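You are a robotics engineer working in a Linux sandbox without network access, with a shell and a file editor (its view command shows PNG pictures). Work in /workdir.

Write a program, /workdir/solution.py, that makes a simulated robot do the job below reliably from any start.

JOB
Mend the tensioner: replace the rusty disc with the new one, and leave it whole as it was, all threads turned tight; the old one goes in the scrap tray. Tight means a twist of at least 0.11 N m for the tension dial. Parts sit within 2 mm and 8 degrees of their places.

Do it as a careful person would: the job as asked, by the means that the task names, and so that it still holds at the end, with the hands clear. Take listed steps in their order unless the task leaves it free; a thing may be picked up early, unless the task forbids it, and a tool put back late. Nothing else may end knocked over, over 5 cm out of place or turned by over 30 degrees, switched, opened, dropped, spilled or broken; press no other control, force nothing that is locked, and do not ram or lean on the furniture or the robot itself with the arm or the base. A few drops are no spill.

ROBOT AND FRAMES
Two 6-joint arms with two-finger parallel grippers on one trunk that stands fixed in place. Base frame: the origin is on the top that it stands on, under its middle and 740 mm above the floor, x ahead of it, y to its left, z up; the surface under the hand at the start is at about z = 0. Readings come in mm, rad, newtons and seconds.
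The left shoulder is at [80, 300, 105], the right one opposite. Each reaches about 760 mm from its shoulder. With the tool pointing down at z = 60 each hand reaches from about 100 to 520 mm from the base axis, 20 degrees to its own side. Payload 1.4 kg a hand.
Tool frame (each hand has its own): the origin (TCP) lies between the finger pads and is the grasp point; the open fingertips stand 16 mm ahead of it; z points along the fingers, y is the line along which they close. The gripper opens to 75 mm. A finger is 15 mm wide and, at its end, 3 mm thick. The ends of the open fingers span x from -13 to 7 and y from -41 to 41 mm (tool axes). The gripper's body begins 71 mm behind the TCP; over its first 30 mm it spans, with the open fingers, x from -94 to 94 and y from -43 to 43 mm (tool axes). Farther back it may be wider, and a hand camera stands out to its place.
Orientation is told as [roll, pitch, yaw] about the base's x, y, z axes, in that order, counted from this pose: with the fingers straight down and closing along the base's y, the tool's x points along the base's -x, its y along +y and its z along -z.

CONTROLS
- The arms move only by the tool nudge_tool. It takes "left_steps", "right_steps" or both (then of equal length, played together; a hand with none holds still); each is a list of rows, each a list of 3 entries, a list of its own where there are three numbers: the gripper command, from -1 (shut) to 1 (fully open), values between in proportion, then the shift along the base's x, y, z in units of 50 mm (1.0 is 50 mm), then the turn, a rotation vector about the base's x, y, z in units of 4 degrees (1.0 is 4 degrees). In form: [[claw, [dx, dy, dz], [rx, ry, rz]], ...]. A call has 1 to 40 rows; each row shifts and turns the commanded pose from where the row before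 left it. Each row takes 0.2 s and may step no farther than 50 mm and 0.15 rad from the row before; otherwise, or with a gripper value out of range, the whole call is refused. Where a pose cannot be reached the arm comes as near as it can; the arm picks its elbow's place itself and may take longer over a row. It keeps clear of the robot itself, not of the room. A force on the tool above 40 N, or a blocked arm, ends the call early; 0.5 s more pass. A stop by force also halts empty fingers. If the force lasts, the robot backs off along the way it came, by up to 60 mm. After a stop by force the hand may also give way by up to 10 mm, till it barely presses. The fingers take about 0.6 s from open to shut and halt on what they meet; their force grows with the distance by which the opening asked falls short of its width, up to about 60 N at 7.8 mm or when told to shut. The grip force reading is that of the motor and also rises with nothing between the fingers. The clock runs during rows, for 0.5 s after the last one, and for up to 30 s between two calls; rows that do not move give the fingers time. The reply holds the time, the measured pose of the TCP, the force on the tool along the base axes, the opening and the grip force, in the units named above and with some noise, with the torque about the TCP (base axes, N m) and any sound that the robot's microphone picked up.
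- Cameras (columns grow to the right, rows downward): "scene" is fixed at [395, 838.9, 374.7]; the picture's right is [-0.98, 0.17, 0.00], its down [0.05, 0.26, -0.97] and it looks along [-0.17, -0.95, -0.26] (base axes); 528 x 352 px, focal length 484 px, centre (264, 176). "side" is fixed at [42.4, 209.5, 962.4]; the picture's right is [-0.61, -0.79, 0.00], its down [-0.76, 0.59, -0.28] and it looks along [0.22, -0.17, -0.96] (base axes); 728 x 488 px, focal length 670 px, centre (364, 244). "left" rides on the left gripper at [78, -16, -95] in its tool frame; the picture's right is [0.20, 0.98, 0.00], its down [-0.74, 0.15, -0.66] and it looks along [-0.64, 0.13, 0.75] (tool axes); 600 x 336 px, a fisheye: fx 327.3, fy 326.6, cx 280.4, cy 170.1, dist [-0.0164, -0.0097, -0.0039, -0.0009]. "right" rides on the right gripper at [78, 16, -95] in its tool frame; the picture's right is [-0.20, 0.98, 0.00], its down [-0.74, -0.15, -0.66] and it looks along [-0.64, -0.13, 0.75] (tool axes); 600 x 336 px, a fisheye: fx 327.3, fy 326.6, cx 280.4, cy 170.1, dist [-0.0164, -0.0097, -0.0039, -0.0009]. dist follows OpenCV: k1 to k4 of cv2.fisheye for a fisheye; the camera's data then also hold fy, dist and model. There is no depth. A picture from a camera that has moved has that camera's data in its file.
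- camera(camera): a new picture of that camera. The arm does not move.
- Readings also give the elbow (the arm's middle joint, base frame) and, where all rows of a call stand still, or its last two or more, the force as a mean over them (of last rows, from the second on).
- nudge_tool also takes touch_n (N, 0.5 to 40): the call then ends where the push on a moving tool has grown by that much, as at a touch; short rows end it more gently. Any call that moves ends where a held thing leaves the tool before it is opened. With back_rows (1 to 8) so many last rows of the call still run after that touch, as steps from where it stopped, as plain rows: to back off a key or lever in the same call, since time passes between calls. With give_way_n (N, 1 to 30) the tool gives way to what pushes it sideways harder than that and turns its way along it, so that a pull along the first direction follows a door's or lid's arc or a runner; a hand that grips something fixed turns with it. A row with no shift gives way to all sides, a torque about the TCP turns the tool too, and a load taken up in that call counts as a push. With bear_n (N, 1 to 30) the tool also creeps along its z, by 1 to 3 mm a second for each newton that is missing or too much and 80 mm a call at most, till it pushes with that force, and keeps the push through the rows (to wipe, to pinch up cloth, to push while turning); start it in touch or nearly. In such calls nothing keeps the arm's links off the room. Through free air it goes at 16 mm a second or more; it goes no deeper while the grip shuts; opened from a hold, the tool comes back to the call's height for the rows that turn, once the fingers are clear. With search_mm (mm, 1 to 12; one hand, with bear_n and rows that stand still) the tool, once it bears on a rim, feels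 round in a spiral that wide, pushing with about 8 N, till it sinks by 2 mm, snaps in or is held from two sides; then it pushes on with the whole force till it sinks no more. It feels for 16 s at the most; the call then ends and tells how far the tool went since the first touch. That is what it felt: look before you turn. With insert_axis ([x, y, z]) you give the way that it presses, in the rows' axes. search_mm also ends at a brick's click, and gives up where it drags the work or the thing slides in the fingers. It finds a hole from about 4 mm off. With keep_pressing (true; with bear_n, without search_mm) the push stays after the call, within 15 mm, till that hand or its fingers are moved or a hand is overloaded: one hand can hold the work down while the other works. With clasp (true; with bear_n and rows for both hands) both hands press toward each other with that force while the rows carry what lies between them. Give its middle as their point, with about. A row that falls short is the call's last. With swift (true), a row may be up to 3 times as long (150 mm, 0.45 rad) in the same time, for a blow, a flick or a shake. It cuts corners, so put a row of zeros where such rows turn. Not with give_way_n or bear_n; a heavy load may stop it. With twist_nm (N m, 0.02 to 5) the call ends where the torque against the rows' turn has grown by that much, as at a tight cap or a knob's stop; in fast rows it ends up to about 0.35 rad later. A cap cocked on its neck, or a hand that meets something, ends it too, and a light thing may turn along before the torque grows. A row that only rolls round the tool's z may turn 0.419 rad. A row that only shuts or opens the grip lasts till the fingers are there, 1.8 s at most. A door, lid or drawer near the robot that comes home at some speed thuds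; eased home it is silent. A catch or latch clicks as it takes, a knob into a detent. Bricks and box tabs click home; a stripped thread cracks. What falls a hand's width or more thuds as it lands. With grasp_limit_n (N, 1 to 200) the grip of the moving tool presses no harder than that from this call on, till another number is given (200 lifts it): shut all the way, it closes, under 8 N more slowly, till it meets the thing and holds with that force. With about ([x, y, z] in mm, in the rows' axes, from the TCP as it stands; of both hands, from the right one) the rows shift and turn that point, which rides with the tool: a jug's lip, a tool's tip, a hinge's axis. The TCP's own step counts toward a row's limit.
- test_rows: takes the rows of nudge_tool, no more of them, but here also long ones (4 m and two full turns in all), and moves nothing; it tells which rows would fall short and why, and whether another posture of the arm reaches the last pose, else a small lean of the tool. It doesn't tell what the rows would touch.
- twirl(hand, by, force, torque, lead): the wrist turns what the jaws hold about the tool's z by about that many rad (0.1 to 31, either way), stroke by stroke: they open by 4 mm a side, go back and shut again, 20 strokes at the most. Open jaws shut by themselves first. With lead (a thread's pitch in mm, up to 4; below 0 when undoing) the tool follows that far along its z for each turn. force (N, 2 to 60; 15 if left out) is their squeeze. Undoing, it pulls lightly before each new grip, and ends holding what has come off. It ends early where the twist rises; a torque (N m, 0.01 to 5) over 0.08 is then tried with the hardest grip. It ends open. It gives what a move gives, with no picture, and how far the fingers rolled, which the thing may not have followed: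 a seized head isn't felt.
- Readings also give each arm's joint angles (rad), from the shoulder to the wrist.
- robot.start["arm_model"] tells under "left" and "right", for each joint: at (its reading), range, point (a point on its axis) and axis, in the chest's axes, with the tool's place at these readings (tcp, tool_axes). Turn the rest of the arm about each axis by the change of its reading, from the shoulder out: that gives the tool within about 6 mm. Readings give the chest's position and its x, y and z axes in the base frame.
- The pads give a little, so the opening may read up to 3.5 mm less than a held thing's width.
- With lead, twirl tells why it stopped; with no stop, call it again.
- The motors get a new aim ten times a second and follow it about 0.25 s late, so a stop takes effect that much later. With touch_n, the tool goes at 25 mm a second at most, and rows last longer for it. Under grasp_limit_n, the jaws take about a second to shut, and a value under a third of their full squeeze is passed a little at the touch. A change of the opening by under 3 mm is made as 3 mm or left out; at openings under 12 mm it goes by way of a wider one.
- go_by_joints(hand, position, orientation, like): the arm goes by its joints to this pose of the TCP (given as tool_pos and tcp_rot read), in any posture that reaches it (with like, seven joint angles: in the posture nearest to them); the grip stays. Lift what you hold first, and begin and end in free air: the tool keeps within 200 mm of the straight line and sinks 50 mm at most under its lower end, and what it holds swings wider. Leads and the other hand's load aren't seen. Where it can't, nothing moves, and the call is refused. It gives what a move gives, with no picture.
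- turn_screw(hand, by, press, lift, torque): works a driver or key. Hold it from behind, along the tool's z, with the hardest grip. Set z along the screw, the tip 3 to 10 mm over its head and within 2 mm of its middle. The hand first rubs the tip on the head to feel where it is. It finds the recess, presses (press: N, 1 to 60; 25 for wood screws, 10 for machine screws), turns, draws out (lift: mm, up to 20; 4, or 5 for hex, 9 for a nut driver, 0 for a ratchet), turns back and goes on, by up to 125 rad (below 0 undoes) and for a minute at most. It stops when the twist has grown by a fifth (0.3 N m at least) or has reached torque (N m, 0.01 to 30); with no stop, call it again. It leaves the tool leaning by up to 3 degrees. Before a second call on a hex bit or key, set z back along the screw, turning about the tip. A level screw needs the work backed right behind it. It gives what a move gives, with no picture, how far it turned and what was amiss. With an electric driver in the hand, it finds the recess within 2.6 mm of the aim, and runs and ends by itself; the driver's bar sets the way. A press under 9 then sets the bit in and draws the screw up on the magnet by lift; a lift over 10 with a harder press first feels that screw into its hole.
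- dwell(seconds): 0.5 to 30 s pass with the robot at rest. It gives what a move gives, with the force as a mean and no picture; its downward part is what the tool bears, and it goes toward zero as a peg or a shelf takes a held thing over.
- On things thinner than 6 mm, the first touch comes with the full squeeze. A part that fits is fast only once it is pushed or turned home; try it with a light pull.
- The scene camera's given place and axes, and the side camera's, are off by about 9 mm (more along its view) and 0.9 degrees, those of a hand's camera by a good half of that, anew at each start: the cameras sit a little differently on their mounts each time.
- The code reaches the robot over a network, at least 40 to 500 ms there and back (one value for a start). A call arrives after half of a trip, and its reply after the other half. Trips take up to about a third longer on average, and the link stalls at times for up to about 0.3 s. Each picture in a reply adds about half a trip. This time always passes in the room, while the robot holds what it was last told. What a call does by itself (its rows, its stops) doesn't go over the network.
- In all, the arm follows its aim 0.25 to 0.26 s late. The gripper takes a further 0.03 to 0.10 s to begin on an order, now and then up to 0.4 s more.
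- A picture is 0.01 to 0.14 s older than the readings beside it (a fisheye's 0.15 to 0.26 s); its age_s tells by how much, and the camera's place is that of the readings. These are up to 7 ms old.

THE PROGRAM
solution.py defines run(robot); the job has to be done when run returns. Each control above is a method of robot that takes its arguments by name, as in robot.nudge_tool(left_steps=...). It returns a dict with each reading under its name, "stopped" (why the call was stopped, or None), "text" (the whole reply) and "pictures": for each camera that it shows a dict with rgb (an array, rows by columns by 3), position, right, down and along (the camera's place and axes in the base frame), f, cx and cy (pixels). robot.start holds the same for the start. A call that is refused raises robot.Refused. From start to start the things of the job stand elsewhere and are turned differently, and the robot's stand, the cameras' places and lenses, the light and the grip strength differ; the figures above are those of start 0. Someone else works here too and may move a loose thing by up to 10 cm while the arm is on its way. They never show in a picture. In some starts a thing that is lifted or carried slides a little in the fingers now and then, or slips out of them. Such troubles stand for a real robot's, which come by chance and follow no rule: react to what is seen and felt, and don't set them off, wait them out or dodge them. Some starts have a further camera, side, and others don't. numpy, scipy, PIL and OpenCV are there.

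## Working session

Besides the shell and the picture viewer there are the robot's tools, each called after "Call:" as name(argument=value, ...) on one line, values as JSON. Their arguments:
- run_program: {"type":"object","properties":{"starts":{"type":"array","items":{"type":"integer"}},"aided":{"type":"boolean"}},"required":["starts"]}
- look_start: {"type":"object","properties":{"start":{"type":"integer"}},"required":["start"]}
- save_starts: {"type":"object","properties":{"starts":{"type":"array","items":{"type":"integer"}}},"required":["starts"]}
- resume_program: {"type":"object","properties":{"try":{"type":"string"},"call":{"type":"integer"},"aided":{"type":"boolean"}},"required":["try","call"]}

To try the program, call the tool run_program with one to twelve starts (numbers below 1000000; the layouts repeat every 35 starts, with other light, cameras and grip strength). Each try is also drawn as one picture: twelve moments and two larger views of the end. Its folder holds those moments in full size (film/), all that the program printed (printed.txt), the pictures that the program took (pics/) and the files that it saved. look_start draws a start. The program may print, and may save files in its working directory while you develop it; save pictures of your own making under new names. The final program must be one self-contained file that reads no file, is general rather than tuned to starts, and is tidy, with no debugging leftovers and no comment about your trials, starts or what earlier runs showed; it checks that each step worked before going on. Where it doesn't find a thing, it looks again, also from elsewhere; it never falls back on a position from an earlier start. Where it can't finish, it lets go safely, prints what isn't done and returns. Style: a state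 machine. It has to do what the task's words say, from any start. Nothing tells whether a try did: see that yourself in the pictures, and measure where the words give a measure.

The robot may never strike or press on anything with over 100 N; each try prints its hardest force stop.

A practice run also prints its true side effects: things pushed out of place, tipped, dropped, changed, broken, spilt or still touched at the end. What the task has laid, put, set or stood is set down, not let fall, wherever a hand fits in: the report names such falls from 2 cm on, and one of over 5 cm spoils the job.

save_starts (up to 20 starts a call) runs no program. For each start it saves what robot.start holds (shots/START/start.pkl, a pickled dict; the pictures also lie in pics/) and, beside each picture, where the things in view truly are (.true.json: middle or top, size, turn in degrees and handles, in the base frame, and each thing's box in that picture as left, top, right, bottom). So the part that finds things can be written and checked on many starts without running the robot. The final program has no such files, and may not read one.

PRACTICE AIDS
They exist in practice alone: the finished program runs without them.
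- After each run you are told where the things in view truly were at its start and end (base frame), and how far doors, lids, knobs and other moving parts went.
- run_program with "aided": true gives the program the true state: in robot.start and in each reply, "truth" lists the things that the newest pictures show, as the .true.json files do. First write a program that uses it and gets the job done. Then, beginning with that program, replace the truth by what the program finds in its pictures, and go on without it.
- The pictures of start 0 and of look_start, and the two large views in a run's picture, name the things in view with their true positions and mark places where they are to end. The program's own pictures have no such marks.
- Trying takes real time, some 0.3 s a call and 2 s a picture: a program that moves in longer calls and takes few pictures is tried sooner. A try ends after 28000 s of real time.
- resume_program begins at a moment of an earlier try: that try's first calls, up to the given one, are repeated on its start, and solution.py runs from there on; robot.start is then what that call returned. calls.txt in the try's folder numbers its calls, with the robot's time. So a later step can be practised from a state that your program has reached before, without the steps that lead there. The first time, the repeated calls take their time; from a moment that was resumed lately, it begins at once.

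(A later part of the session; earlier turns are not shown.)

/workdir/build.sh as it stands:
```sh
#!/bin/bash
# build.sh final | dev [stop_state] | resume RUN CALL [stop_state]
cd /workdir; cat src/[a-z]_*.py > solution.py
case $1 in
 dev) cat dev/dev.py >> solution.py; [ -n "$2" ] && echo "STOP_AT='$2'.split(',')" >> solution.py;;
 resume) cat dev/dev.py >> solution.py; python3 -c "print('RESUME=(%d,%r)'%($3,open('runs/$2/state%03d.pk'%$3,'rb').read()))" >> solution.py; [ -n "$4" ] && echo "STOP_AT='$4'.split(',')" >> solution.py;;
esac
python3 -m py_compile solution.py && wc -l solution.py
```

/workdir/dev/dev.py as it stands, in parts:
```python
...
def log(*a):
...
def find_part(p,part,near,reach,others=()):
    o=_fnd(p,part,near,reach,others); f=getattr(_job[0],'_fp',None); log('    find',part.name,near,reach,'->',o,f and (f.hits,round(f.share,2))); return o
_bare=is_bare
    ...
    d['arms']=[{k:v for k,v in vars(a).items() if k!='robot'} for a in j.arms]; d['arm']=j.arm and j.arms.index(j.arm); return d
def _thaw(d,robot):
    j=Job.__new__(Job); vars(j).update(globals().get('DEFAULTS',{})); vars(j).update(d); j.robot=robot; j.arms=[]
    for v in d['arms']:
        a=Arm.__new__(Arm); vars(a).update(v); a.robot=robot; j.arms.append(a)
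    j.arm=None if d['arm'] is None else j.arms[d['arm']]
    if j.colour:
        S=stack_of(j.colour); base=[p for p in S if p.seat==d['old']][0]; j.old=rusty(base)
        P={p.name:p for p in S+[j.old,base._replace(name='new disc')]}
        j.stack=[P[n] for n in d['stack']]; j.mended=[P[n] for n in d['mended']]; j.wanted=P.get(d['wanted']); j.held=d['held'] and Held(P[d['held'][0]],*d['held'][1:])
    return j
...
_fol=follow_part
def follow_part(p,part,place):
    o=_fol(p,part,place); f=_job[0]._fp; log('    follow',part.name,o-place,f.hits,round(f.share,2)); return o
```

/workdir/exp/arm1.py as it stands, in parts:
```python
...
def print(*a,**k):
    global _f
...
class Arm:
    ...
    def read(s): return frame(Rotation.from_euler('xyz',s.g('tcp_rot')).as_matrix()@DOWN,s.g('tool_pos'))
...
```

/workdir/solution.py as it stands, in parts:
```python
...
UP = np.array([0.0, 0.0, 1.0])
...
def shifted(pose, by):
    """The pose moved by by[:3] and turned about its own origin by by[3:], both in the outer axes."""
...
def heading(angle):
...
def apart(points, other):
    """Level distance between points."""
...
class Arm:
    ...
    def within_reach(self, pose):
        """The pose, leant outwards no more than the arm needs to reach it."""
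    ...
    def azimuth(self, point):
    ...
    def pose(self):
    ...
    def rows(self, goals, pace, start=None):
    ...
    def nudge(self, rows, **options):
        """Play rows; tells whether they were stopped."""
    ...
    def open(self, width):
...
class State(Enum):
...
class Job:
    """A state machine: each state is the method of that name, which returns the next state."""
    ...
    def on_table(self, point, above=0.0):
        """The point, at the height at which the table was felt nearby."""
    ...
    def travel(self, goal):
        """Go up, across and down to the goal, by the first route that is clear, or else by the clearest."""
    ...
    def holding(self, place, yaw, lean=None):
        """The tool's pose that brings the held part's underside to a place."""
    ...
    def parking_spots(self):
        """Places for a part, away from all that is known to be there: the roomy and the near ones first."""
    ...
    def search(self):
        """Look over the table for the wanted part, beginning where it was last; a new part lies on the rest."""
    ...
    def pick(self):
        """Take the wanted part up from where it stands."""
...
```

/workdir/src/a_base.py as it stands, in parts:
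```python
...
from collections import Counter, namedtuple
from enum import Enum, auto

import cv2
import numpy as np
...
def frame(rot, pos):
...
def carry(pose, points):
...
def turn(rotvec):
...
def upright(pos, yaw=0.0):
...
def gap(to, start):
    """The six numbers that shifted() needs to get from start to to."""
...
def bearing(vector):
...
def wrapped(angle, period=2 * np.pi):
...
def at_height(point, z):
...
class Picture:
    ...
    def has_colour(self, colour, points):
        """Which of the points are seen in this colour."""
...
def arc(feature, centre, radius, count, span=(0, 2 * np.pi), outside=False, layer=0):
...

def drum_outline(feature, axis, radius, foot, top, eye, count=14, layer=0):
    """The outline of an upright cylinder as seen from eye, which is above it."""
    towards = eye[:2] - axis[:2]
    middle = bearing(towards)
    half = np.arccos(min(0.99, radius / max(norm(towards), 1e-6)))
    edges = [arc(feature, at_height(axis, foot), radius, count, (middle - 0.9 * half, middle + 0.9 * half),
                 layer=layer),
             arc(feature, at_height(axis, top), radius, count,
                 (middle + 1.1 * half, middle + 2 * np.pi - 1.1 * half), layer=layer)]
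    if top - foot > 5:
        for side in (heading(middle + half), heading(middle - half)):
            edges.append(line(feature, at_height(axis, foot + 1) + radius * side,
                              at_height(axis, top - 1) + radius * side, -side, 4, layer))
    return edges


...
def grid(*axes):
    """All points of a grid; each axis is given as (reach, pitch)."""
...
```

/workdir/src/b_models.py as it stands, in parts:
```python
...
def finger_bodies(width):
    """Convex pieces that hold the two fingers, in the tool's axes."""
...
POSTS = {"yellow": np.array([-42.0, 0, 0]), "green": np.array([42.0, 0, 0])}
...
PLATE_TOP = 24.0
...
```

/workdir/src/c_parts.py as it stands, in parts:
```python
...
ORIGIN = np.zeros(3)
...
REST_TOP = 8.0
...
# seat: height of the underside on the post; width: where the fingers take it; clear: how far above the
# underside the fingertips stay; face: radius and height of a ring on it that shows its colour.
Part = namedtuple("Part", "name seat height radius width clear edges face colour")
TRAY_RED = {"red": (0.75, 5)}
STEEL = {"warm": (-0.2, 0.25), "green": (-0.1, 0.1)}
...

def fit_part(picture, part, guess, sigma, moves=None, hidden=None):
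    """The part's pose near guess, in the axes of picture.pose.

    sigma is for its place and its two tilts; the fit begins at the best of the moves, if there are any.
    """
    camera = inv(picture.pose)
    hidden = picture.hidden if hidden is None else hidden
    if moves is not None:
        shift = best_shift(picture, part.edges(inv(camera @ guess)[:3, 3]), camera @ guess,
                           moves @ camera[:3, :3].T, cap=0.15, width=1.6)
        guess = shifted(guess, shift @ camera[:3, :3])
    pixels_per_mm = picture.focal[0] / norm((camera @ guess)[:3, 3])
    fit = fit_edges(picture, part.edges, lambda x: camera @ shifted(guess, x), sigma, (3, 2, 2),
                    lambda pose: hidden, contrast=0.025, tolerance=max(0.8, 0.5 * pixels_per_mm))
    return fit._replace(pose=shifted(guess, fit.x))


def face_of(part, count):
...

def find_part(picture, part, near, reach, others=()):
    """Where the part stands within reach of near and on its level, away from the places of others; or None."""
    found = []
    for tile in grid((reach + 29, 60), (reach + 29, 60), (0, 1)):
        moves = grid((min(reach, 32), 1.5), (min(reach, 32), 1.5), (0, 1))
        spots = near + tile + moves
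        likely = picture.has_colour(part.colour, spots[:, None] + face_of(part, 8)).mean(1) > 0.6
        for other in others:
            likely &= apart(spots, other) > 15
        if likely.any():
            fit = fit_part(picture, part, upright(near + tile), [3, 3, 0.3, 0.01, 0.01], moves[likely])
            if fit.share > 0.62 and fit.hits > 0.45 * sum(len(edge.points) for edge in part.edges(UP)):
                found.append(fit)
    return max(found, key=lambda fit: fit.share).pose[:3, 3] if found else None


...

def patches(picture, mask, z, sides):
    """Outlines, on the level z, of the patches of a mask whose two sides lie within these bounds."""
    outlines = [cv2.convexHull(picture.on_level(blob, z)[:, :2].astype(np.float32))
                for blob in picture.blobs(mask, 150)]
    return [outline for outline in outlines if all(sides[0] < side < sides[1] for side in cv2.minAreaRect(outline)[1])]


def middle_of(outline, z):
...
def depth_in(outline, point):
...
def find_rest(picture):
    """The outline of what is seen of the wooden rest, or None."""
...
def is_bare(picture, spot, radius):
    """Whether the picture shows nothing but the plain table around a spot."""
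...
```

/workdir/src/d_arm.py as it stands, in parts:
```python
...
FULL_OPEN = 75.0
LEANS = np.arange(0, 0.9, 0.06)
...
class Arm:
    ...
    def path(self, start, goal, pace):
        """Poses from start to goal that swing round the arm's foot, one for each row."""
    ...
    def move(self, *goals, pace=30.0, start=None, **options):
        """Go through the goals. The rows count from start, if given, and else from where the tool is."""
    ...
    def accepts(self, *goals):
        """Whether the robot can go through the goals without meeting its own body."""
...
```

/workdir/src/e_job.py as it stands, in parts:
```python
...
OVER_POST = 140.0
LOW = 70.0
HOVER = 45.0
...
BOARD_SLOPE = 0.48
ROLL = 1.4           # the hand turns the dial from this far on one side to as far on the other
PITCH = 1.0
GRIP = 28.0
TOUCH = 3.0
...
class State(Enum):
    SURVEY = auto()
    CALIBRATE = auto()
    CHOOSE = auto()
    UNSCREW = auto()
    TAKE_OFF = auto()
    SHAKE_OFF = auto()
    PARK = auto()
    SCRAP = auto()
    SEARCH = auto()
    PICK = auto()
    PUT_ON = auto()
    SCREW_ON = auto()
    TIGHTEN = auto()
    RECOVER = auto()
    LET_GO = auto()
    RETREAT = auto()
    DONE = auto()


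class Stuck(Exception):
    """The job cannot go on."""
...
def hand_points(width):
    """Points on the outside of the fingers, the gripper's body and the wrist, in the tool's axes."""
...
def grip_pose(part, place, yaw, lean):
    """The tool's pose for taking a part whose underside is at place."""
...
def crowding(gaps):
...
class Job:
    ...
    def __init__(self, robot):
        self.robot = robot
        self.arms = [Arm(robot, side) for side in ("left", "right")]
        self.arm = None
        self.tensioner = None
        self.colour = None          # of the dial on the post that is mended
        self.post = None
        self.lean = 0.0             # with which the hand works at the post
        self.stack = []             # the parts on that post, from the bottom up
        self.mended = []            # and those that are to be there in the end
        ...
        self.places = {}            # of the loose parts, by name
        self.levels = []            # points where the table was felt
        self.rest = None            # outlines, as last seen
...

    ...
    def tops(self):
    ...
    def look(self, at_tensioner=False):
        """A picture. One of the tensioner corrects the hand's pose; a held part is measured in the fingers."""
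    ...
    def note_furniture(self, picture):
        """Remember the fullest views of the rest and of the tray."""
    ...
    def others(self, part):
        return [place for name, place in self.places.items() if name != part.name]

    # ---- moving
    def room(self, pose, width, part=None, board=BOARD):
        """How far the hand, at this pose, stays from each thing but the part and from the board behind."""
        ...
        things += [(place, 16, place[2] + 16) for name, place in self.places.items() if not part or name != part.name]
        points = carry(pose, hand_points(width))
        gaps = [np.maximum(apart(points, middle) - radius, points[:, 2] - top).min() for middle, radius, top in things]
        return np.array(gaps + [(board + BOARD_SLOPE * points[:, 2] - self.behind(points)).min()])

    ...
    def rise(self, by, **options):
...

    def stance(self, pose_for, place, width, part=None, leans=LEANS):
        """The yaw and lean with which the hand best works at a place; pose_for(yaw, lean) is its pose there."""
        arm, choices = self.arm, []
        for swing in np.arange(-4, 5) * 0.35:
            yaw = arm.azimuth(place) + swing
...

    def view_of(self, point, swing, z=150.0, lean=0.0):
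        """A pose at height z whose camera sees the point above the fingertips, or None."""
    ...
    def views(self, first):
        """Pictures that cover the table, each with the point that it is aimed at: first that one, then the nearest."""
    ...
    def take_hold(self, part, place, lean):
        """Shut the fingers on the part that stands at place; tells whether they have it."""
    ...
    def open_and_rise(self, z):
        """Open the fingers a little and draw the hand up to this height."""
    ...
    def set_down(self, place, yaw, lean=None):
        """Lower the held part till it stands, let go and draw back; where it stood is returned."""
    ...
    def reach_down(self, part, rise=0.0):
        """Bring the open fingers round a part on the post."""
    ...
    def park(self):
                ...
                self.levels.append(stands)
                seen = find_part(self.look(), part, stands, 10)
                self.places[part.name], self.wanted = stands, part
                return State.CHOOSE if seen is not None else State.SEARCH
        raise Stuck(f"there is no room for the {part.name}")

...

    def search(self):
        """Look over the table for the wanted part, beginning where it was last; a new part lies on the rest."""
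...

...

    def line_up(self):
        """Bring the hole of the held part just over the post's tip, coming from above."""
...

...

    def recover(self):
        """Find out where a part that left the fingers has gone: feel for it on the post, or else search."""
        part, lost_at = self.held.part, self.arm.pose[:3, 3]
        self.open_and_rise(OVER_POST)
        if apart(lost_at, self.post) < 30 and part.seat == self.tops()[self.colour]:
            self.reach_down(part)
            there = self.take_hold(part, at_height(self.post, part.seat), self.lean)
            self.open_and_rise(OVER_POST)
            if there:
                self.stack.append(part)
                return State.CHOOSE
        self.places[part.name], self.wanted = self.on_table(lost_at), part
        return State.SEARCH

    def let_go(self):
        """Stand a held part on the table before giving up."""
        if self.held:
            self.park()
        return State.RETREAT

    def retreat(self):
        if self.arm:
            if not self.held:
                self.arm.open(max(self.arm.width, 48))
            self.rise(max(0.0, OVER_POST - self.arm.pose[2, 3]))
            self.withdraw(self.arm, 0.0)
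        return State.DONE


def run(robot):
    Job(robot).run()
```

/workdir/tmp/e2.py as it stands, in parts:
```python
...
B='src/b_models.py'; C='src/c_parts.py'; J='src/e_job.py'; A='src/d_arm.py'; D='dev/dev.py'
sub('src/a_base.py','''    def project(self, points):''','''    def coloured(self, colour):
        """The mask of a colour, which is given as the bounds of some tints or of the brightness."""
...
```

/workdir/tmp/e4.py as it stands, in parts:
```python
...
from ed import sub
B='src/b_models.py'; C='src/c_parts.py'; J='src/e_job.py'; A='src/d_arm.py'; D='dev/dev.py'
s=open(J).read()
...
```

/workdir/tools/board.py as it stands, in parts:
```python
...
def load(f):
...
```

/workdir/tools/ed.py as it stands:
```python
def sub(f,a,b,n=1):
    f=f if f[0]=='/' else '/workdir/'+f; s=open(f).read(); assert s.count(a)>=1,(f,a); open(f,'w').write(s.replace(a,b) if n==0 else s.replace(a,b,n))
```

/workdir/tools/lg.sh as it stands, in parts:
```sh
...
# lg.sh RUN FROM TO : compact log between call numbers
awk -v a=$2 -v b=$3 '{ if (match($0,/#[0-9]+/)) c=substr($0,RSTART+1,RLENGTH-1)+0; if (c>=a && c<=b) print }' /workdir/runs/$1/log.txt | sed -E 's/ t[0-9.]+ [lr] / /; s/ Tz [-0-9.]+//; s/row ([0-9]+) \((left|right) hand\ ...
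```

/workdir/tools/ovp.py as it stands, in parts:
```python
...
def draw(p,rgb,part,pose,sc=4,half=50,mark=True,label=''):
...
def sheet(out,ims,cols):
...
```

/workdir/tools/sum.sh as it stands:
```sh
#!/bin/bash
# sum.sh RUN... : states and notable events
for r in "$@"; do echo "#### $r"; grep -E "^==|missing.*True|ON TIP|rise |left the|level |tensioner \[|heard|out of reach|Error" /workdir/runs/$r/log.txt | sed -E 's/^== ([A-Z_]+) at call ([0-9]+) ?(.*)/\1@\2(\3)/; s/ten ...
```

```bash
cd /workdir && for r in 030_start10 030_start5 032_start19; do echo "### $r"; grep -B5 -A3 "== RECOVER" runs/$r/log.txt | sed -E 's/ t[0-9.]+ [lr] / /; s/ Tz [-0-9.]+//; s/tilt \[[^]]*\] //; s/trim.*\] held/held/' | cut -c1-190; done; tools/sum.sh 032_start19 | cut -c300-1300
```

```text
### 030_start10
    #183 look tens 127 tcp-post [-0.07 -0.25 75.67] held 28/0.90 pt [-0.7   0.1  19.65] rel [ 0.52 -0.53 56.02]
  #184 n5 [308.4 122.4 101.3] F [0.1, 0.4, -0.5] w 14.8 
    #185 look tens 143 tcp-post [ -0.71  -0.1  100.97] held 24/0.80 pt [-0.71  0.33 19.65] rel [-0.06 -0.21 81.31]
    missing rusty disc False 14 1.0
  #186 n6 [308.6 121.5 122.9] F [0.0, 0.1, -0.6] w 5.4 row 4 (left hand): the held thing left the tool; the commanded p
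== RECOVER at call 186 upper disc
  #187 n1 [308.6 121.8 122.8] F [1.3, -1.0, -0.1] w 28.4 
  #188 n3 [307.2 121.7 140. ] F [0.2, 0.8, 0.9] w 28.4 
  #189 n4 [309.6 121.4 143.7] F [0.4, 0.7, -0.1] w 32.4 
### 030_start5
    #234 look tens 114 tcp-post [ 0.19 -0.4  76.24] trim [ 1.2 -0.2 -0.4][-0.1 -0.1  0. ]
  #235 n2 [307.  121.4  78. ] F [0.2, -0.7, 0.7] w 31.6 touch_n=6.0 
  #236 n1 [307.  120.6  78.6] F [0.5, -1.6, 0.4] w 14.8 grasp_limit_n=28.0 
    #237 look tens 120 tcp-post [ 0.93 -0.26 78.67] held 28/0.85 pt [ 0.79 -0.07 22.58] rel [ 0.34  0.05 56.08]
  #238 n5 [304.7 122.7 104.3] F [-2.0, 0.0, 1.3] w 5.6 row 5 (left hand): the held thing left the tool; the commanded p
== RECOVER at call 238 upper disc
  #239 n1 [304.8 122.8 104.2] F [-0.6, -1.1, -0.2] w 27.6 
  #240 n5 [304.4 123.6 137.9] F [-0.4, 0.4, 0.1] w 27.6 
  #241 n4 [305.8 121.1 143. ] F [-0.3, -0.4, 0.3] w 31.6 
### 032_start19
    stance [179.55 441.55  -0.2 ] [0. 0.]
  #145 n15 [178.8 442.7  88.6] F [0.3, -0.5, 0.6] w 23.0 
    #146 look held 24/1.00 pt [ 1.17  0.12 16.93]
    bare [179.55 441.55  -0.2 ] True
  #147 n6 [180.3 441.2  29.2] F [-0.2, 0.2, -0.6] w 0.7 row 6 (left hand): the held thing left the tool; the commanded p
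== RECOVER at call 147 release collar
  #148 n1 [180.4 441.   29.2] F [0.0, 1.3, 0.4] w 28.1 
  #149 n13 [180.  440.2 139. ] F [0.4, -0.1, -0.2] w 28.1 
== SEARCH at call 149 release collar
--
  #323 n1 [227.  406.1  18.1] F [-0.8, -0.6, -0.4] w 21.2 grasp_limit_n=28.0 
    #324 look held 32/0.89 pt [ 2.13 -0.06 18.1 ]
  #325 n4 [226.6 407.4  36.1] F [0.5, -0.6, 0.3] w 21.2 
== PUT_ON at call 325 spring collar
  #326 n15 [228.9 403.4 144.7] F [-0.7, -0.5, -0.8] w 0.0 row 5 (left hand): the held thing left the tool; the commanded p
== RECOVER at call 326 spring collar
  #327 n1 [228.8 403.7 144.9] F [-0.2, 0.7, 0.2] w 28.1 
  #328 n2 [228.8 403.7 144.9] F [-0.1, 0.4, 0.9] w 28.1 
== SEARCH at call 328 spring collar

2 PARK@163(upper disc) TAKE_OFF@171 SCRAP@182(rusty disc) SEARCH@193(new disc) PICK@196(new disc) level 6.92 /6.83 PUT_ON@211(new disc) PICK@223(upper disc) level -0.23 /-1.46 PUT_ON@242(upper disc) PICK@252(release collar) level 0.91 /-0.22 PUT_ON@271(release collar) PICK@279(spring) level 2.59 /1.59 PUT_ON@294(spring) PICK@306(spring collar) level 0.02 /0.03 PUT_ON@325(spring collar) #326 w0.0 row 5 (left hand): the held thing left the tool; the commanded p RECOVER@326(spring collar) SEARCH@328(spring collar) PICK@331(spring collar) level -0.46 /0.01 SEARCH@340(spring collar) PICK@343(spring collar) level -0.37 /-0.03 PUT_ON@362(spring collar) PICK@370(dial) level -0.07 /-1.7 PUT_ON@389(dial) ON TIP 106.63 [ 2.5 -0.41 18.34] ON TIP 115.93 [-2.55 0.44 26.27] ON TIP 107.11 [-1.33 0.2 25.38] SCREW_ON@449 rise 4.12 54 0.96 rise 0.32 56 1.0 TIGHTEN@494 rise 0.45 55 0.98 RETREAT@501 
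```

```bash
cd /workdir && ls exp; cat > exp/drops.py <<'E'
def _truth(s,name):
    t={}
    for c in ('side','scene',s.arm.side):
        for x in s.robot.camera(camera=c).get('truth') or []:
            if x['name']==name and apart(x['centre'],GREEN[0])>3: t=x
    return t
GREEN=[None]
def _exp(s):
    arm=s.arm; rng=np.random.default_rng(1); s.scrapped=True
    g=[x['centre'] for c in('side','scene') for x in s.robot.camera(camera=c).get('truth') or [] if x['name']=='tension dial' and x['centre'][2]>100]; GREEN[0]=np.array(g[0]) if g else np.array([225,128,0.])
    parts=list(s.mended[2:])
    for rnd in range(4):
        for part in list(parts):
            s.wanted=part
            for _ in range(3):
                st=s.pick()
                if st!=State.SEARCH: break
                try: s.search()
                except Stuck: break
            if not s.held: parts.remove(part); print('lost',part.name); continue
            try:
                spot=next(s.parking_spots()); az=arm.azimuth(spot)
                goal=arm.within_reach(s.holding(spot+rng.uniform(60,125)*UP,az)); a=shifted(goal,-45*heading(az+rng.choice([-1.57,1.57])))
                s.travel(a); rows=arm.rows([goal],25); arm.opening=part.width+10; rows+=arm.rows([shifted(goal,goal[:3,3]-a[:3,3])],25,goal); s.held=None; arm.nudge(rows); how='own'
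            except Slipped: s.held=None; how='NATURAL'
            arm.open(75); t=_truth(s,{'upper disc':'disc'}.get(part.name,part.name))
            print(part.name,how,'from z',round(arm.pose[2,3]),t.get('centre'),'tilt',t.get('tilt'),'off',t and round(apart(t['centre'],spot)))
            s.places[part.name]=spot
            if t.get('tilt',0)>20: parts.remove(part); s.places[part.name]=s.on_table(t['centre']); continue
            try: s.search()
            except Stuck: parts.remove(part); print('not found')
    return State.DONE
_first=[1]; _srch=Job.search
def _s(s):
    if _first: _first.pop(); return _exp(s)
    return _srch(s)
Job.search=_s
E
./build.sh resume 032_start19 193 && cat exp/drops.py >> solution.py
```

```text
arm1.py
cling1.py
cling2.py
cling3.py
cling4.py
cling5.py
cling6.py
cling7.py
e1.py
e2.py
e3.py
e4.py
e5.py
e6.py
e7.py
e8.py
e9.py
g1.py
g10.py
g11.py
g12.py
g2.py
g3.py
g4.py
g5.py
g6.py
g7.py
g8.py
g9.py
lib0.py
near1.py
vis0.py
1597 solution.py
```

Call:
resume_program(try="032_start19", call=193, aided=true)

```text
start 19: the program ran to its end; ended at 1054 s after 539 calls; force stops 0; side effects: none; picture: runs/035_start19/film.png
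truly, at the start (base frame, mm): 
truly, at the end (base frame, mm): 
upper disc own from z 116 [239.0, 462.0, 5.0] tilt 0 off 4
release collar own from z 88 None tilt None off {}
tension spring own from z 143 None tilt None off {}
spring collar own from z 108 None tilt None off {}
not found
tension dial own from z 132 None tilt None off {}
upper disc own from z 118 [227.0, 461.0, 5.0] tilt 0 off 5
release collar own from z 79 None tilt None off {}
lost tension spring
tension dial NATURAL from z 112 None tilt None off {}
not found
upper disc own from z 103 None tilt None off {}
release collar own from z 98 None tilt None off {}
upper disc own from z 113 None tilt None off {}
release collar own from z 105 None tilt None off {}
Not done: the stack is not built up with the new disc; the dial has not been turned tight.
```

```bash
cd /workdir && grep -E "^==|left the|find .*150" runs/035_start19/log.txt | cut -c1-120 | awk 'NR>12' | grep -vE "150 -> None" | sed -E 's/ t[0-9.]+ [lr] n.* w / w/' | tr '\n' ';' | cut -c1-2500; ls runs/035_start19/*.pkl | wc -l;  python3 tools/mp.py tmp/a.png 3 0.9 $(python3 - <<'E'
import glob,pickle
fs=sorted(glob.glob('runs/035_start19/[0-9]*.pkl'))
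fs=[f for f in fs if pickle.load(open(f,'rb'))['state']=='SEARCH']
print(*fs[::max(1,len(fs)//12)][:12])
E
)
```

```text
== PICK at call 277 spring collar;== SEARCH at call 302 spring collar;== PICK at call 407 tension dial;== SEARCH at call 428 tension dial;    find tension dial [239.55 345.55  -1.7 ] 150 -> [246.04 364.95  -1.7 ] (55, 0.98);== PICK at call 431 upper disc;== SEARCH at call 456 upper disc;    find upper disc [227.55 465.55  -1.44] 150 -> [225.6  465.87  -1.39] (0, 0.0);== PICK at call 459 release collar;== SEARCH at call 480 release collar;    find release collar [167.55 441.55  -0.74] 150 -> [174.8  429.04  -0.72] (40, 1.0);== PICK at call 483 tension spring;== SEARCH at call 486 tension spring;    find tension spring [197.01   2.27   1.58] 150 -> [195.6    5.86   1.57] (10, 0.36);== PICK at call 489 tension spring;== SEARCH at call 492 tension spring;    find tension spring [195.6    5.86   1.58] 150 -> [195.64   5.6    1.59] (16, 0.57);== PICK at call 495 tension spring;== SEARCH at call 498 tension spring;    find tension spring [195.64   5.6    1.58] 150 -> [195.38   5.32   1.59] (11, 0.39);== PICK at call 501 tension dial;  #519 w5.4 row 10 (left hand): the held t;== SEARCH at call 523 tension dial;== PICK at call 623 upper disc;== SEARCH at call 648 upper disc;    find upper disc [227.55 465.55  -1.44] 150 -> [228.51 463.76  -1.39] (0, 0.0);== PICK at call 651 release collar;== SEARCH at call 674 release collar;    find release collar [167.55 441.55  -0.74] 150 -> [168.49 433.26  -0.71] (40, 1.0);== PICK at call 677 upper disc;== SEARCH at call 702 upper disc;    find upper disc [227.55 465.55  -1.44] 150 -> [233.31 460.57  -1.38] (0, 0.0);== PICK at call 705 release collar;== SEARCH at call 728 release collar;    find release collar [167.55 441.55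  -0.74] 150 -> [159.73 424.97  -0.7 ] (40, 1.0);
159
```

View /workdir/tmp/a.png

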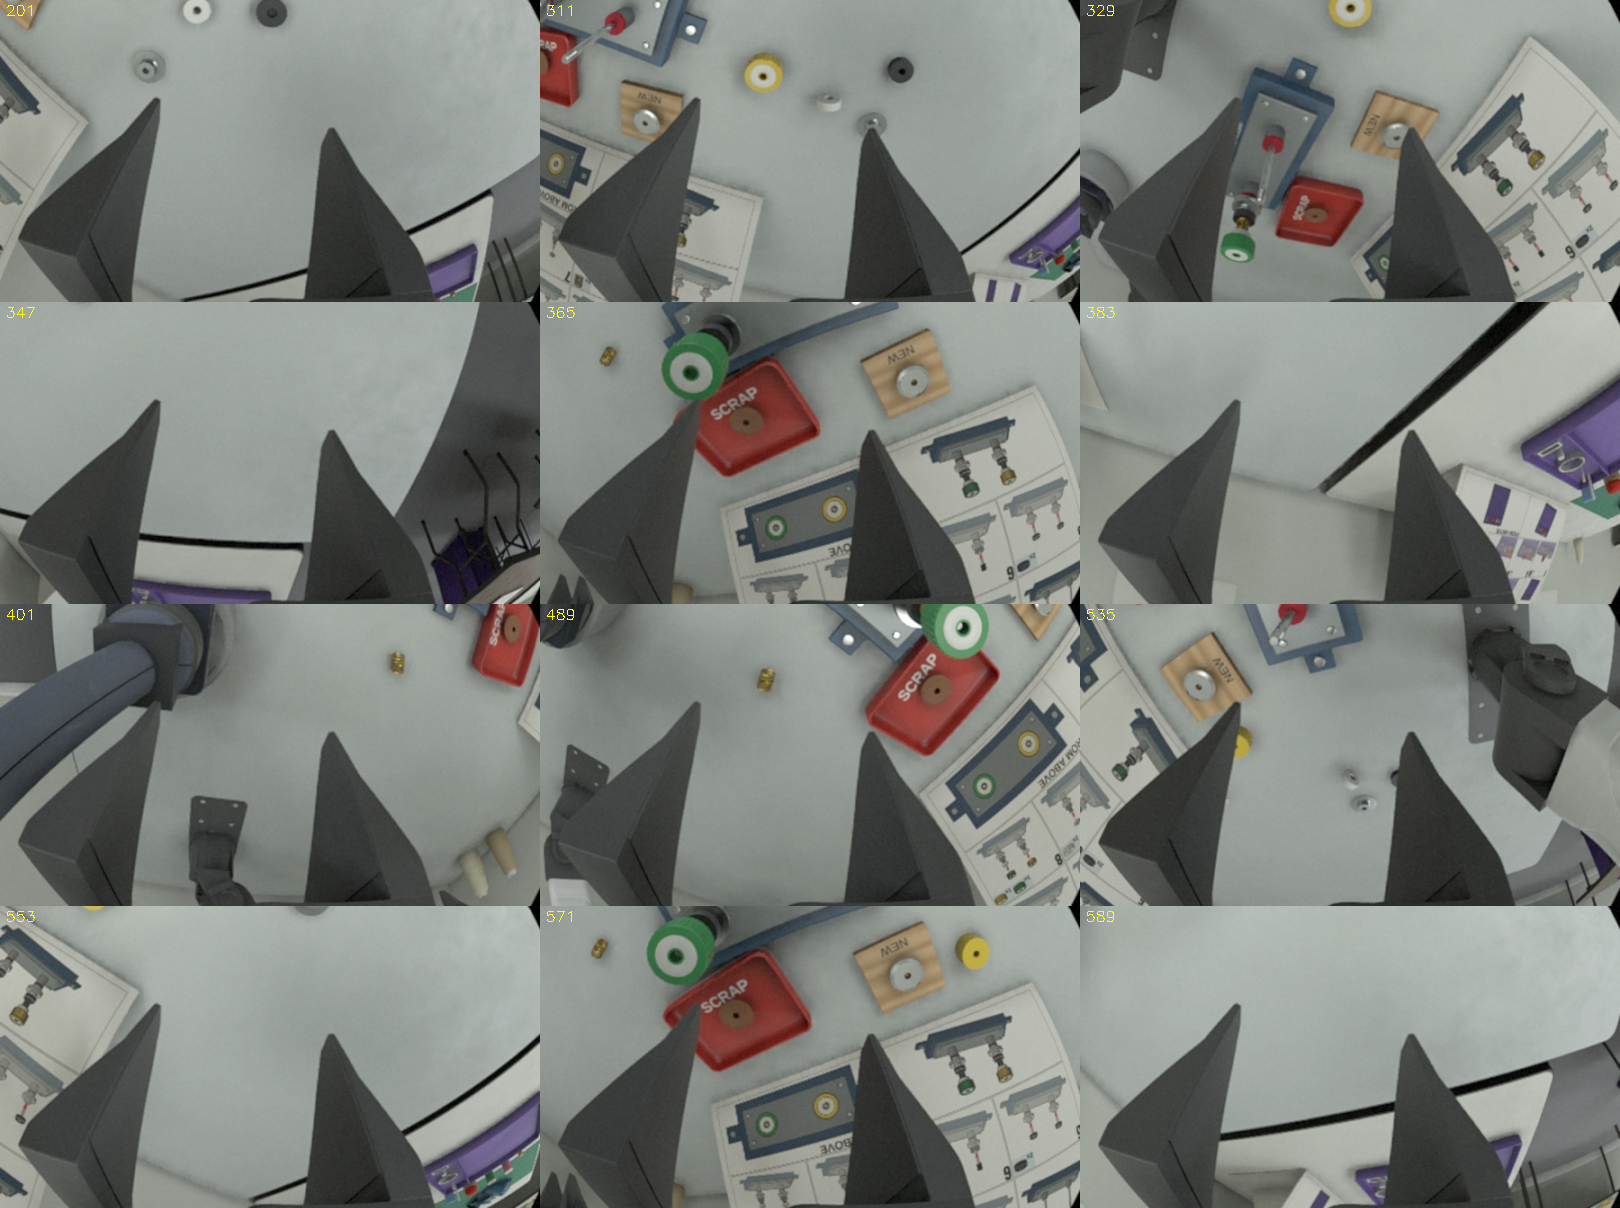

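```bash
cd /workdir && rm -rf src_v3 && cp -r src src_v3 && python3 - <<'E'
import sys; sys.path.insert(0,'tools')
from ed import sub
def between(a,b):
    s=open(f).read(); i=s.index(a); return s[i:s.index(b,i)]
f='src/a_base.py'
sub(f,between('def drum_outline','    if top - foot > 5'),'''def drum_outline(feature, axis, radius, foot, top, eye, count=14, layer=0):
    """The outline of an upright cylinder as seen from eye."""
    towards = eye[:2] - axis[:2]
    middle = bearing(towards)
    half = np.arccos(min(0.99, radius / max(norm(towards), 1e-6)))
    near, far = (middle - 0.9 * half, middle + 0.9 * half), (middle + 1.1 * half, middle + 2 * np.pi - 1.1 * half)
    edges = [arc(feature, at_height(axis, z), radius, count, far if facing else near, layer=layer)
             for z, facing in ((foot, eye[2] < foot), (top, eye[2] > top))]
''')
f='src/c_parts.py'
sub(f,'''underside the fingertips stay; face: radius and height of a ring on it that shows its colour.
Part = namedtuple("Part", "name seat height radius width clear edges face colour")''','''underside the fingertips stay; face: radius and height of a ring on it that shows its colour; lying: on its side.
Part = namedtuple("Part", "name seat height radius width clear edges face colour lying", defaults=[False])
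Found = namedtuple("Found", "part place yaw share")''')
sub(f,'''def fit_part(''','''def on_its_side(part):
    """A cylindrical part as it looks and is taken when it lies with its axis along x."""
    pose = frame(turn([0, np.pi / 2, 0]), [-part.height / 2, 0, part.radius])
    rot, feature = pose[:3, :3], part.edges(UP)[0].feature

    def edges(eye):
        outline = drum_outline(feature, ORIGIN, part.radius - 0.2, 0.4, part.height - 0.4, carry(inv(pose), eye))
        return [edge._replace(points=carry(pose, edge.points), along=edge.along @ rot.T, inward=edge.inward @ rot.T)
                for edge in outline]

    return part._replace(height=2 * part.radius, clear=part.radius - 5.5, edges=edges, face=(3, 1.7 * part.radius),
                         lying=True)


def postures(part):
    """The ways in which a part that fell may have come to rest."""
    if "disc" in part.name:
        return [part]
    upside_down = part._replace(edges=lambda eye: part.edges(eye)[:-1], face=(7, part.height))
    return [part, on_its_side(part)] + [upside_down] * ("dial" in part.name)


def fit_part(''')
sub(f,'sigma is for its place and its two tilts;','sigma is for its place, its two tilts and its yaw;')
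sub(f,between('def find_part','def patches'),'''def find_part(picture, shapes, near, reach, others=()):
    """The best fit of any of the shapes within reach of near and on its level, away from the places of others."""
    found = []
    moves = grid((min(reach, 32), 1.5), (min(reach, 32), 1.5), (0, 1))
    for part, tile in product(shapes, near + grid((reach + 29, 60), (reach + 29, 60), (0, 1))):
        likely = picture.has_colour(part.colour, (tile + moves)[:, None] + face_of(part, 8)).mean(1) > 0.6
        for other in others:
            likely &= apart(tile + moves, other) > 15
        for yaw in np.arange(6 if part.lying else 1) * np.pi / 6 if likely.any() else ():
            fit = fit_part(picture, part, upright(tile, yaw), STANDING, moves[likely])
            if fit.share > 0.62 and fit.hits > 0.45 * sum(len(edge.points) for edge in part.edges(99 * UP)):
                found.append(Found(part, fit.pose[:3, 3], bearing(fit.pose[:3, 0]), fit.share))
    return max(found, key=lambda item: item.share, default=None)


def follow_part(picture, part, place, yaw):
    """A better place for a part that was seen at this one; only its edges count, as shadows change its colour."""
    fit = fit_part(picture, part, upright(place, yaw), STANDING, grid((7.5, 1.5), (7.5, 1.5), (0, 1)))
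    return at_height(fit.pose[:3, 3], place[2]) if fit.share > 0.6 else place


''')
sub(f,'''TRAY_RED =''','''STANDING = [3, 3, 0.3, 0.01, 0.01, 0.3]   # how well the pose of a part on the table is known before its fit
TRAY_RED =''')
sub('src/a_base.py','from enum import Enum, auto\n','from enum import Enum, auto\nfrom itertools import islice, product\n')
f='src/e_job.py'
sub(f,'''    RECOVER = auto()
''','''    RECOVER = auto()
    INSPECT = auto()
    TIP_UP = auto()
''')
sub(f,'''PITCH = 1.0
''','''TIP = 0.6            # the hand leans this far either way to tip a part up
PITCH = 1.0
''')
sub(f,'''        self.levels = []   ''','''        self.fallen = set()         # names of those that may not stand upright
        self.levels = []   ''')
sub(f,'''        points = carry(pose, hand_points(width))
''','''        things += [(middle_of(outline, 0), radius, 20) for outline, radius in ((self.rest, 25), (self.tray, 70))
                   if outline is not None]
        points = carry(pose, hand_points(width))
''')
sub(f,'''part=None, leans=LEANS):
        """The yaw''','''part=None, leans=LEANS, swings=SWINGS):
        """The yaw''')
sub(f,'for swing in np.arange(-4, 5) * 0.35:','for swing in swings:')
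sub(f,'''ROLL = 1.4''','''SWINGS = np.arange(-4, 5) * 0.35
ROLL = 1.4''')
sub(f,'seen = find_part(self.look(), part, stands, 10)','seen = find_part(self.look(), [part], stands, 10)')
sub(f,'State.CHOOSE if seen is not None else State.SEARCH','State.CHOOSE if seen else State.SEARCH')
sub(f,between('    def search(self','    def line_up'),'''    def surfaces(self, picture, point):
        """The middles and half widths of the level areas on which a part may be in a picture aimed at a point."""
        rest = find_rest(picture)
        if rest is not None:
            yield self.on_table(middle_of(rest, 0), REST_TOP), 22
        for x in (-50, 0, 50) if self.fallen else ():
            yield carry(self.tensioner, [x, 0, PLATE_TOP]), 26
        yield self.on_table(point), 150

    def search(self):
        """Look over the table for the wanted part, beginning where it was last; a new part lies on the rest."""
        part = self.wanted
        shapes = postures(part) if part.name in self.fallen else [part]
        first = self.places.get(part.name, self.post if self.rest is None else middle_of(self.rest, 0))
        self.arm.opening = FULL_OPEN
        for picture, point in self.views(first):
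            self.note_furniture(picture)
            for middle, reach in self.surfaces(picture, point):
                found = find_part(picture, shapes, middle, reach, self.others(part))
                if found:
                    self.places[part.name] = found.place
                    self.scrapped |= part == self.old and self.tray is not None and depth_in(self.tray, found.place) > 15
                    return State.INSPECT if part.name in self.fallen else State.CHOOSE
            if part.name not in self.places and self.rest is not None and apart(middle_of(self.rest, 0), first) > 15:
                return State.SEARCH
        raise Stuck(f"the {part.name} is not in sight")

    def feel_level(self, beyond):
        """Go towards a pose till the fingertips touch; the height at which they did is returned."""
        self.arm.move(beyond, pace=2, touch_n=TOUCH)
        self.rise(-4, pace=2)
        return carry(self.arm.pose, np.vstack(finger_bodies(self.arm.width)))[:, 2].min()

    def stance_at(self, part, swings=SWINGS):
        """The stance for taking up a loose part: if it can be, one with which the hand also reaches the post."""
        place = self.places[part.name]
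        for leans in (LEANS[LEANS >= self.lean], [0.0], [-0.3], [-0.5]):
            stance = self.stance(lambda yaw, lean: grip_pose(part, place, yaw, lean), place, 2 * part.radius + 20,
                                 part, leans, swings)
            if stance is not None:
                return stance
        raise Stuck(f"the {part.name} is out of reach")

    def take_up(self, part, yaw, lean):
        """Take a loose part up from where it is; tells whether the hand has it."""
        arm, place = self.arm, self.places[part.name]
        arm.opening = 2 * part.radius + 20
        self.travel(shifted(grip_pose(part, place, yaw, lean), HOVER * UP))
        found = find_part(self.look(), [part], place, 25, self.others(part))
        if not found:
            return False
        goal = grip_pose(part, found.place, yaw, lean)
        arm.move(shifted(goal, 25 * UP), shifted(goal, 6 * UP), pace=10)
        place = at_height(found.place, max(self.feel_level(shifted(goal, -(part.clear + 10) * UP)), place[2] - 5))
        for _ in range(5):
            arm.move(grip_pose(part, place, yaw, lean), pace=3)
            place = self.places[part.name] = follow_part(self.look(), part, place, found.yaw)
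            miss = gap(grip_pose(part, place, yaw, lean), arm.pose)
            if norm(miss[:2]) < 1.3 and abs(miss[2]) < 0.8:
                break
        if not self.take_hold(part, place, lean):
            self.open_and_rise(place[2] + LOW)
            return False
        del self.places[part.name]
        self.look()
        self.rise(20)
        return True

    def pick(self):
        """Take the wanted part up; one that the hand cannot hold upright at the post is first stood elsewhere."""
        if not self.take_up(self.wanted, *self.stance_at(self.wanted)):
            return State.SEARCH
        if self.wanted == self.old:
            return State.SCRAP
        return State.PUT_ON if self.held.lean >= self.lean else State.PARK

''')
sub(f,'''        return [place for name, place in self.places.items() if name != part.name]
''','''        return [place for name, place in self.places.items() if name != part.name] + list(
            carry(self.tensioner, list(POSTS.values())))
''')
sub(f,between('    def recover(self','    def let_go'),'''    def recover(self):
        """Find out where a part that left the fingers has gone: feel for it on the post, or else search."""
        part = next(part for part in self.mended + [self.old] if part.name == self.held.part.name)
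        lost_at = self.arm.pose[:3, 3]
        self.open_and_rise(OVER_POST)
        if apart(lost_at, self.post) < 30 and part.seat == self.tops()[self.colour]:
            self.reach_down(part)
            there = self.take_hold(part, at_height(self.post, part.seat), self.lean)
            self.open_and_rise(OVER_POST)
            if there:
                self.stack.append(part)
                return State.CHOOSE
        self.places[part.name], self.wanted = self.on_table(lost_at), part
        self.fallen.add(part.name)
        return State.SEARCH

    def inspect(self):
        """Look down on a part that fell from close by, and take it up unless it stands upright."""
        part, place = self.wanted, self.places[self.wanted.name]
        poses = (self.view_of(place, swing, z) for z in (place[2] + 80, 150) for swing in (0, 0.7, -0.7))
        self.travel(next((pose for pose in poses if pose is not None), self.arm.pose))
        found = find_part(self.look(), postures(part), place, 20, self.others(part))
        if not found:
            return State.SEARCH
        self.places[part.name] = found.place
        if found.part == part:
            self.fallen.remove(part.name)
            return State.CHOOSE
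        swings = [wrapped(found.yaw - self.arm.azimuth(place), np.pi)] if found.part.lying else SWINGS
        return State.TIP_UP if self.take_up(found.part, *self.stance_at(found.part, swings)) else State.SEARCH

    def tipping_places(self, part):
        """Spots and yaws at which the hand can lean either way over a part, the roomiest first."""
        arm, choices = self.arm, []
        for spot, swing in product(islice(self.parking_spots(), 15), SWINGS):
            yaw = arm.azimuth(spot) + swing
            poses = [grip_pose(part, spot, yaw, lean) for lean in (self.held.lean, TIP, -TIP)]
            poses = [shifted(pose, z * UP) for pose in poses for z in (HOVER, 0, HOVER)]
            if all(map(arm.reaches, poses)):
                choices.append((sum(crowding(self.room(pose, 2 * part.radius + 20)) for pose in poses), spot, yaw, poses))
        for _, spot, yaw, poses in sorted(choices, key=lambda choice: choice[0]):
            if arm.accepts(*poses):
                yield spot, yaw

    def tip_up(self):
        """A quarter turn for the held part: lay it in the open, take it leaning one way, put it down the other."""
        part = self.held.part
        for spot, yaw in self.tipping_places(part):
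            self.travel(self.holding(spot + 70 * UP, yaw))
            if is_bare(self.look(), spot, 30):
                self.places[part.name] = spot = self.set_down(spot, yaw)
                if self.take_up(part, yaw, TIP):
                    self.arm.move(self.holding(spot + 35 * UP, yaw, -TIP), pace=15)
                    self.places[part.name] = self.on_table(self.set_down(spot + 10 * UP, yaw, -TIP))
                return State.SEARCH
        raise Stuck(f"there is no room to tip the {part.name} up")

''')
f='dev/dev.py'
sub(f,"log('    find',part.name,near,reach,'->',o,f and (f.hits,round(f.share,2)))","log('    find',part[0].name,len(part),near,reach,'->',o and (o.place,round(np.degrees(o.yaw)),round(o.share,2),'lying' if o.part.lying else o.part.face))")
sub(f,"def follow_part(p,part,place):\n    o=_fol(p,part,place)","def follow_part(p,part,place,yaw):\n    o=_fol(p,part,place,yaw)")
sub(f,"def _thaw(d,robot):","DEFAULTS=dict(fallen=set())\ndef _thaw(d,robot):")
E
./build.sh final; cat > tmp/t.py <<'E'
import sys,pickle,time; sys.path.insert(0,'/workdir/tools')
from ovp import *
P=parts(); ims=[]
for c,name,near in ((311,'spring collar',(227,406,0)),(535,'spring collar',(227,406,0)),(365,'tension spring',(195,5,1.5)),(401,'tension spring',(195,5,1.5)),(486,'tension spring',(195,5,1.5)),(489,'tension spring',(195,5,1.5)),(571,'tension dial',(330,330,0)),(311,'tension dial',(240,345,0)),(311,'release collar',(170,440,0)),(201,'spring collar',(227,406,0)),(347,'spring collar',(100,600,0)),(365,'spring collar',(320,150,0)),(365,'release collar',(320,150,0)),(365,'tension dial',(350,150,0)),(365,'tension spring',(380,190,0))):
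    d,p,rgb=load(f'runs/035_start19/{c}.pkl'); part=P[name]; t=time.time(); out=[]
    for sh in postures(part):
        f=find_part(p,[sh],np.array(near,float),90); out.append(f and (f.place.round(),round(np.degrees(f.yaw)),round(f.share,2)))
    print(c,name,out,round(time.time()-t,1))
    f=find_part(p,postures(part),np.array(near,float),90)
    if f: ims.append(draw(p,rgb,f.part,upright(f.place,f.yaw),sc=4,half=35,label=f'{c} {name[:9]} {f.share:.2f} {f.part.lying}'))
sheet('tmp/a.png',ims,5)
E
python3 tmp/t.py
```

```text
1566 solution.py
311 spring collar [(array([238., 346.,   0.]), 0, 0.71), (array([232., 409.,   0.]), 29, 0.72)] 1.2
535 spring collar [(array([234., 460.,  -0.]), 0, 0.73), (array([233., 452.,  -0.]), 43, 0.78)] 1.0
365 tension spring [None, (array([194.,   8.,   1.]), 107, 1.0)] 0.1
401 tension spring [None, (array([196.,  -0.,   1.]), 112, 0.83)] 0.1
486 tension spring [None, (array([197.,   1.,   2.]), 109, 1.0)] 0.1
489 tension spring [(array([197.,   2.,   1.]), 0, 0.71), (array([196.,   3.,   1.]), 109, 0.83)] 0.1
571 tension dial [None, (array([332., 322.,  -0.]), 43, 0.72), (array([337., 327.,  -0.]), 0, 0.94)] 0.1
311 tension dial [(array([234., 345.,  -0.]), 0, 0.96), None, None] 0.1
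311 release collar [(array([174., 452.,   0.]), 0, 1.0), None] 0.1
201 spring collar [(array([221., 405.,  -0.]), 0, 0.89), (array([287., 420.,  -0.]), 34, 0.67)] 0.8
347 spring collar [None, None] 1.1
365 spring collar [None, None] 0.8
365 release collar [None, None] 0.1
365 tension dial [None, None, None] 0.3
365 tension spring [None, None] 0.3
```

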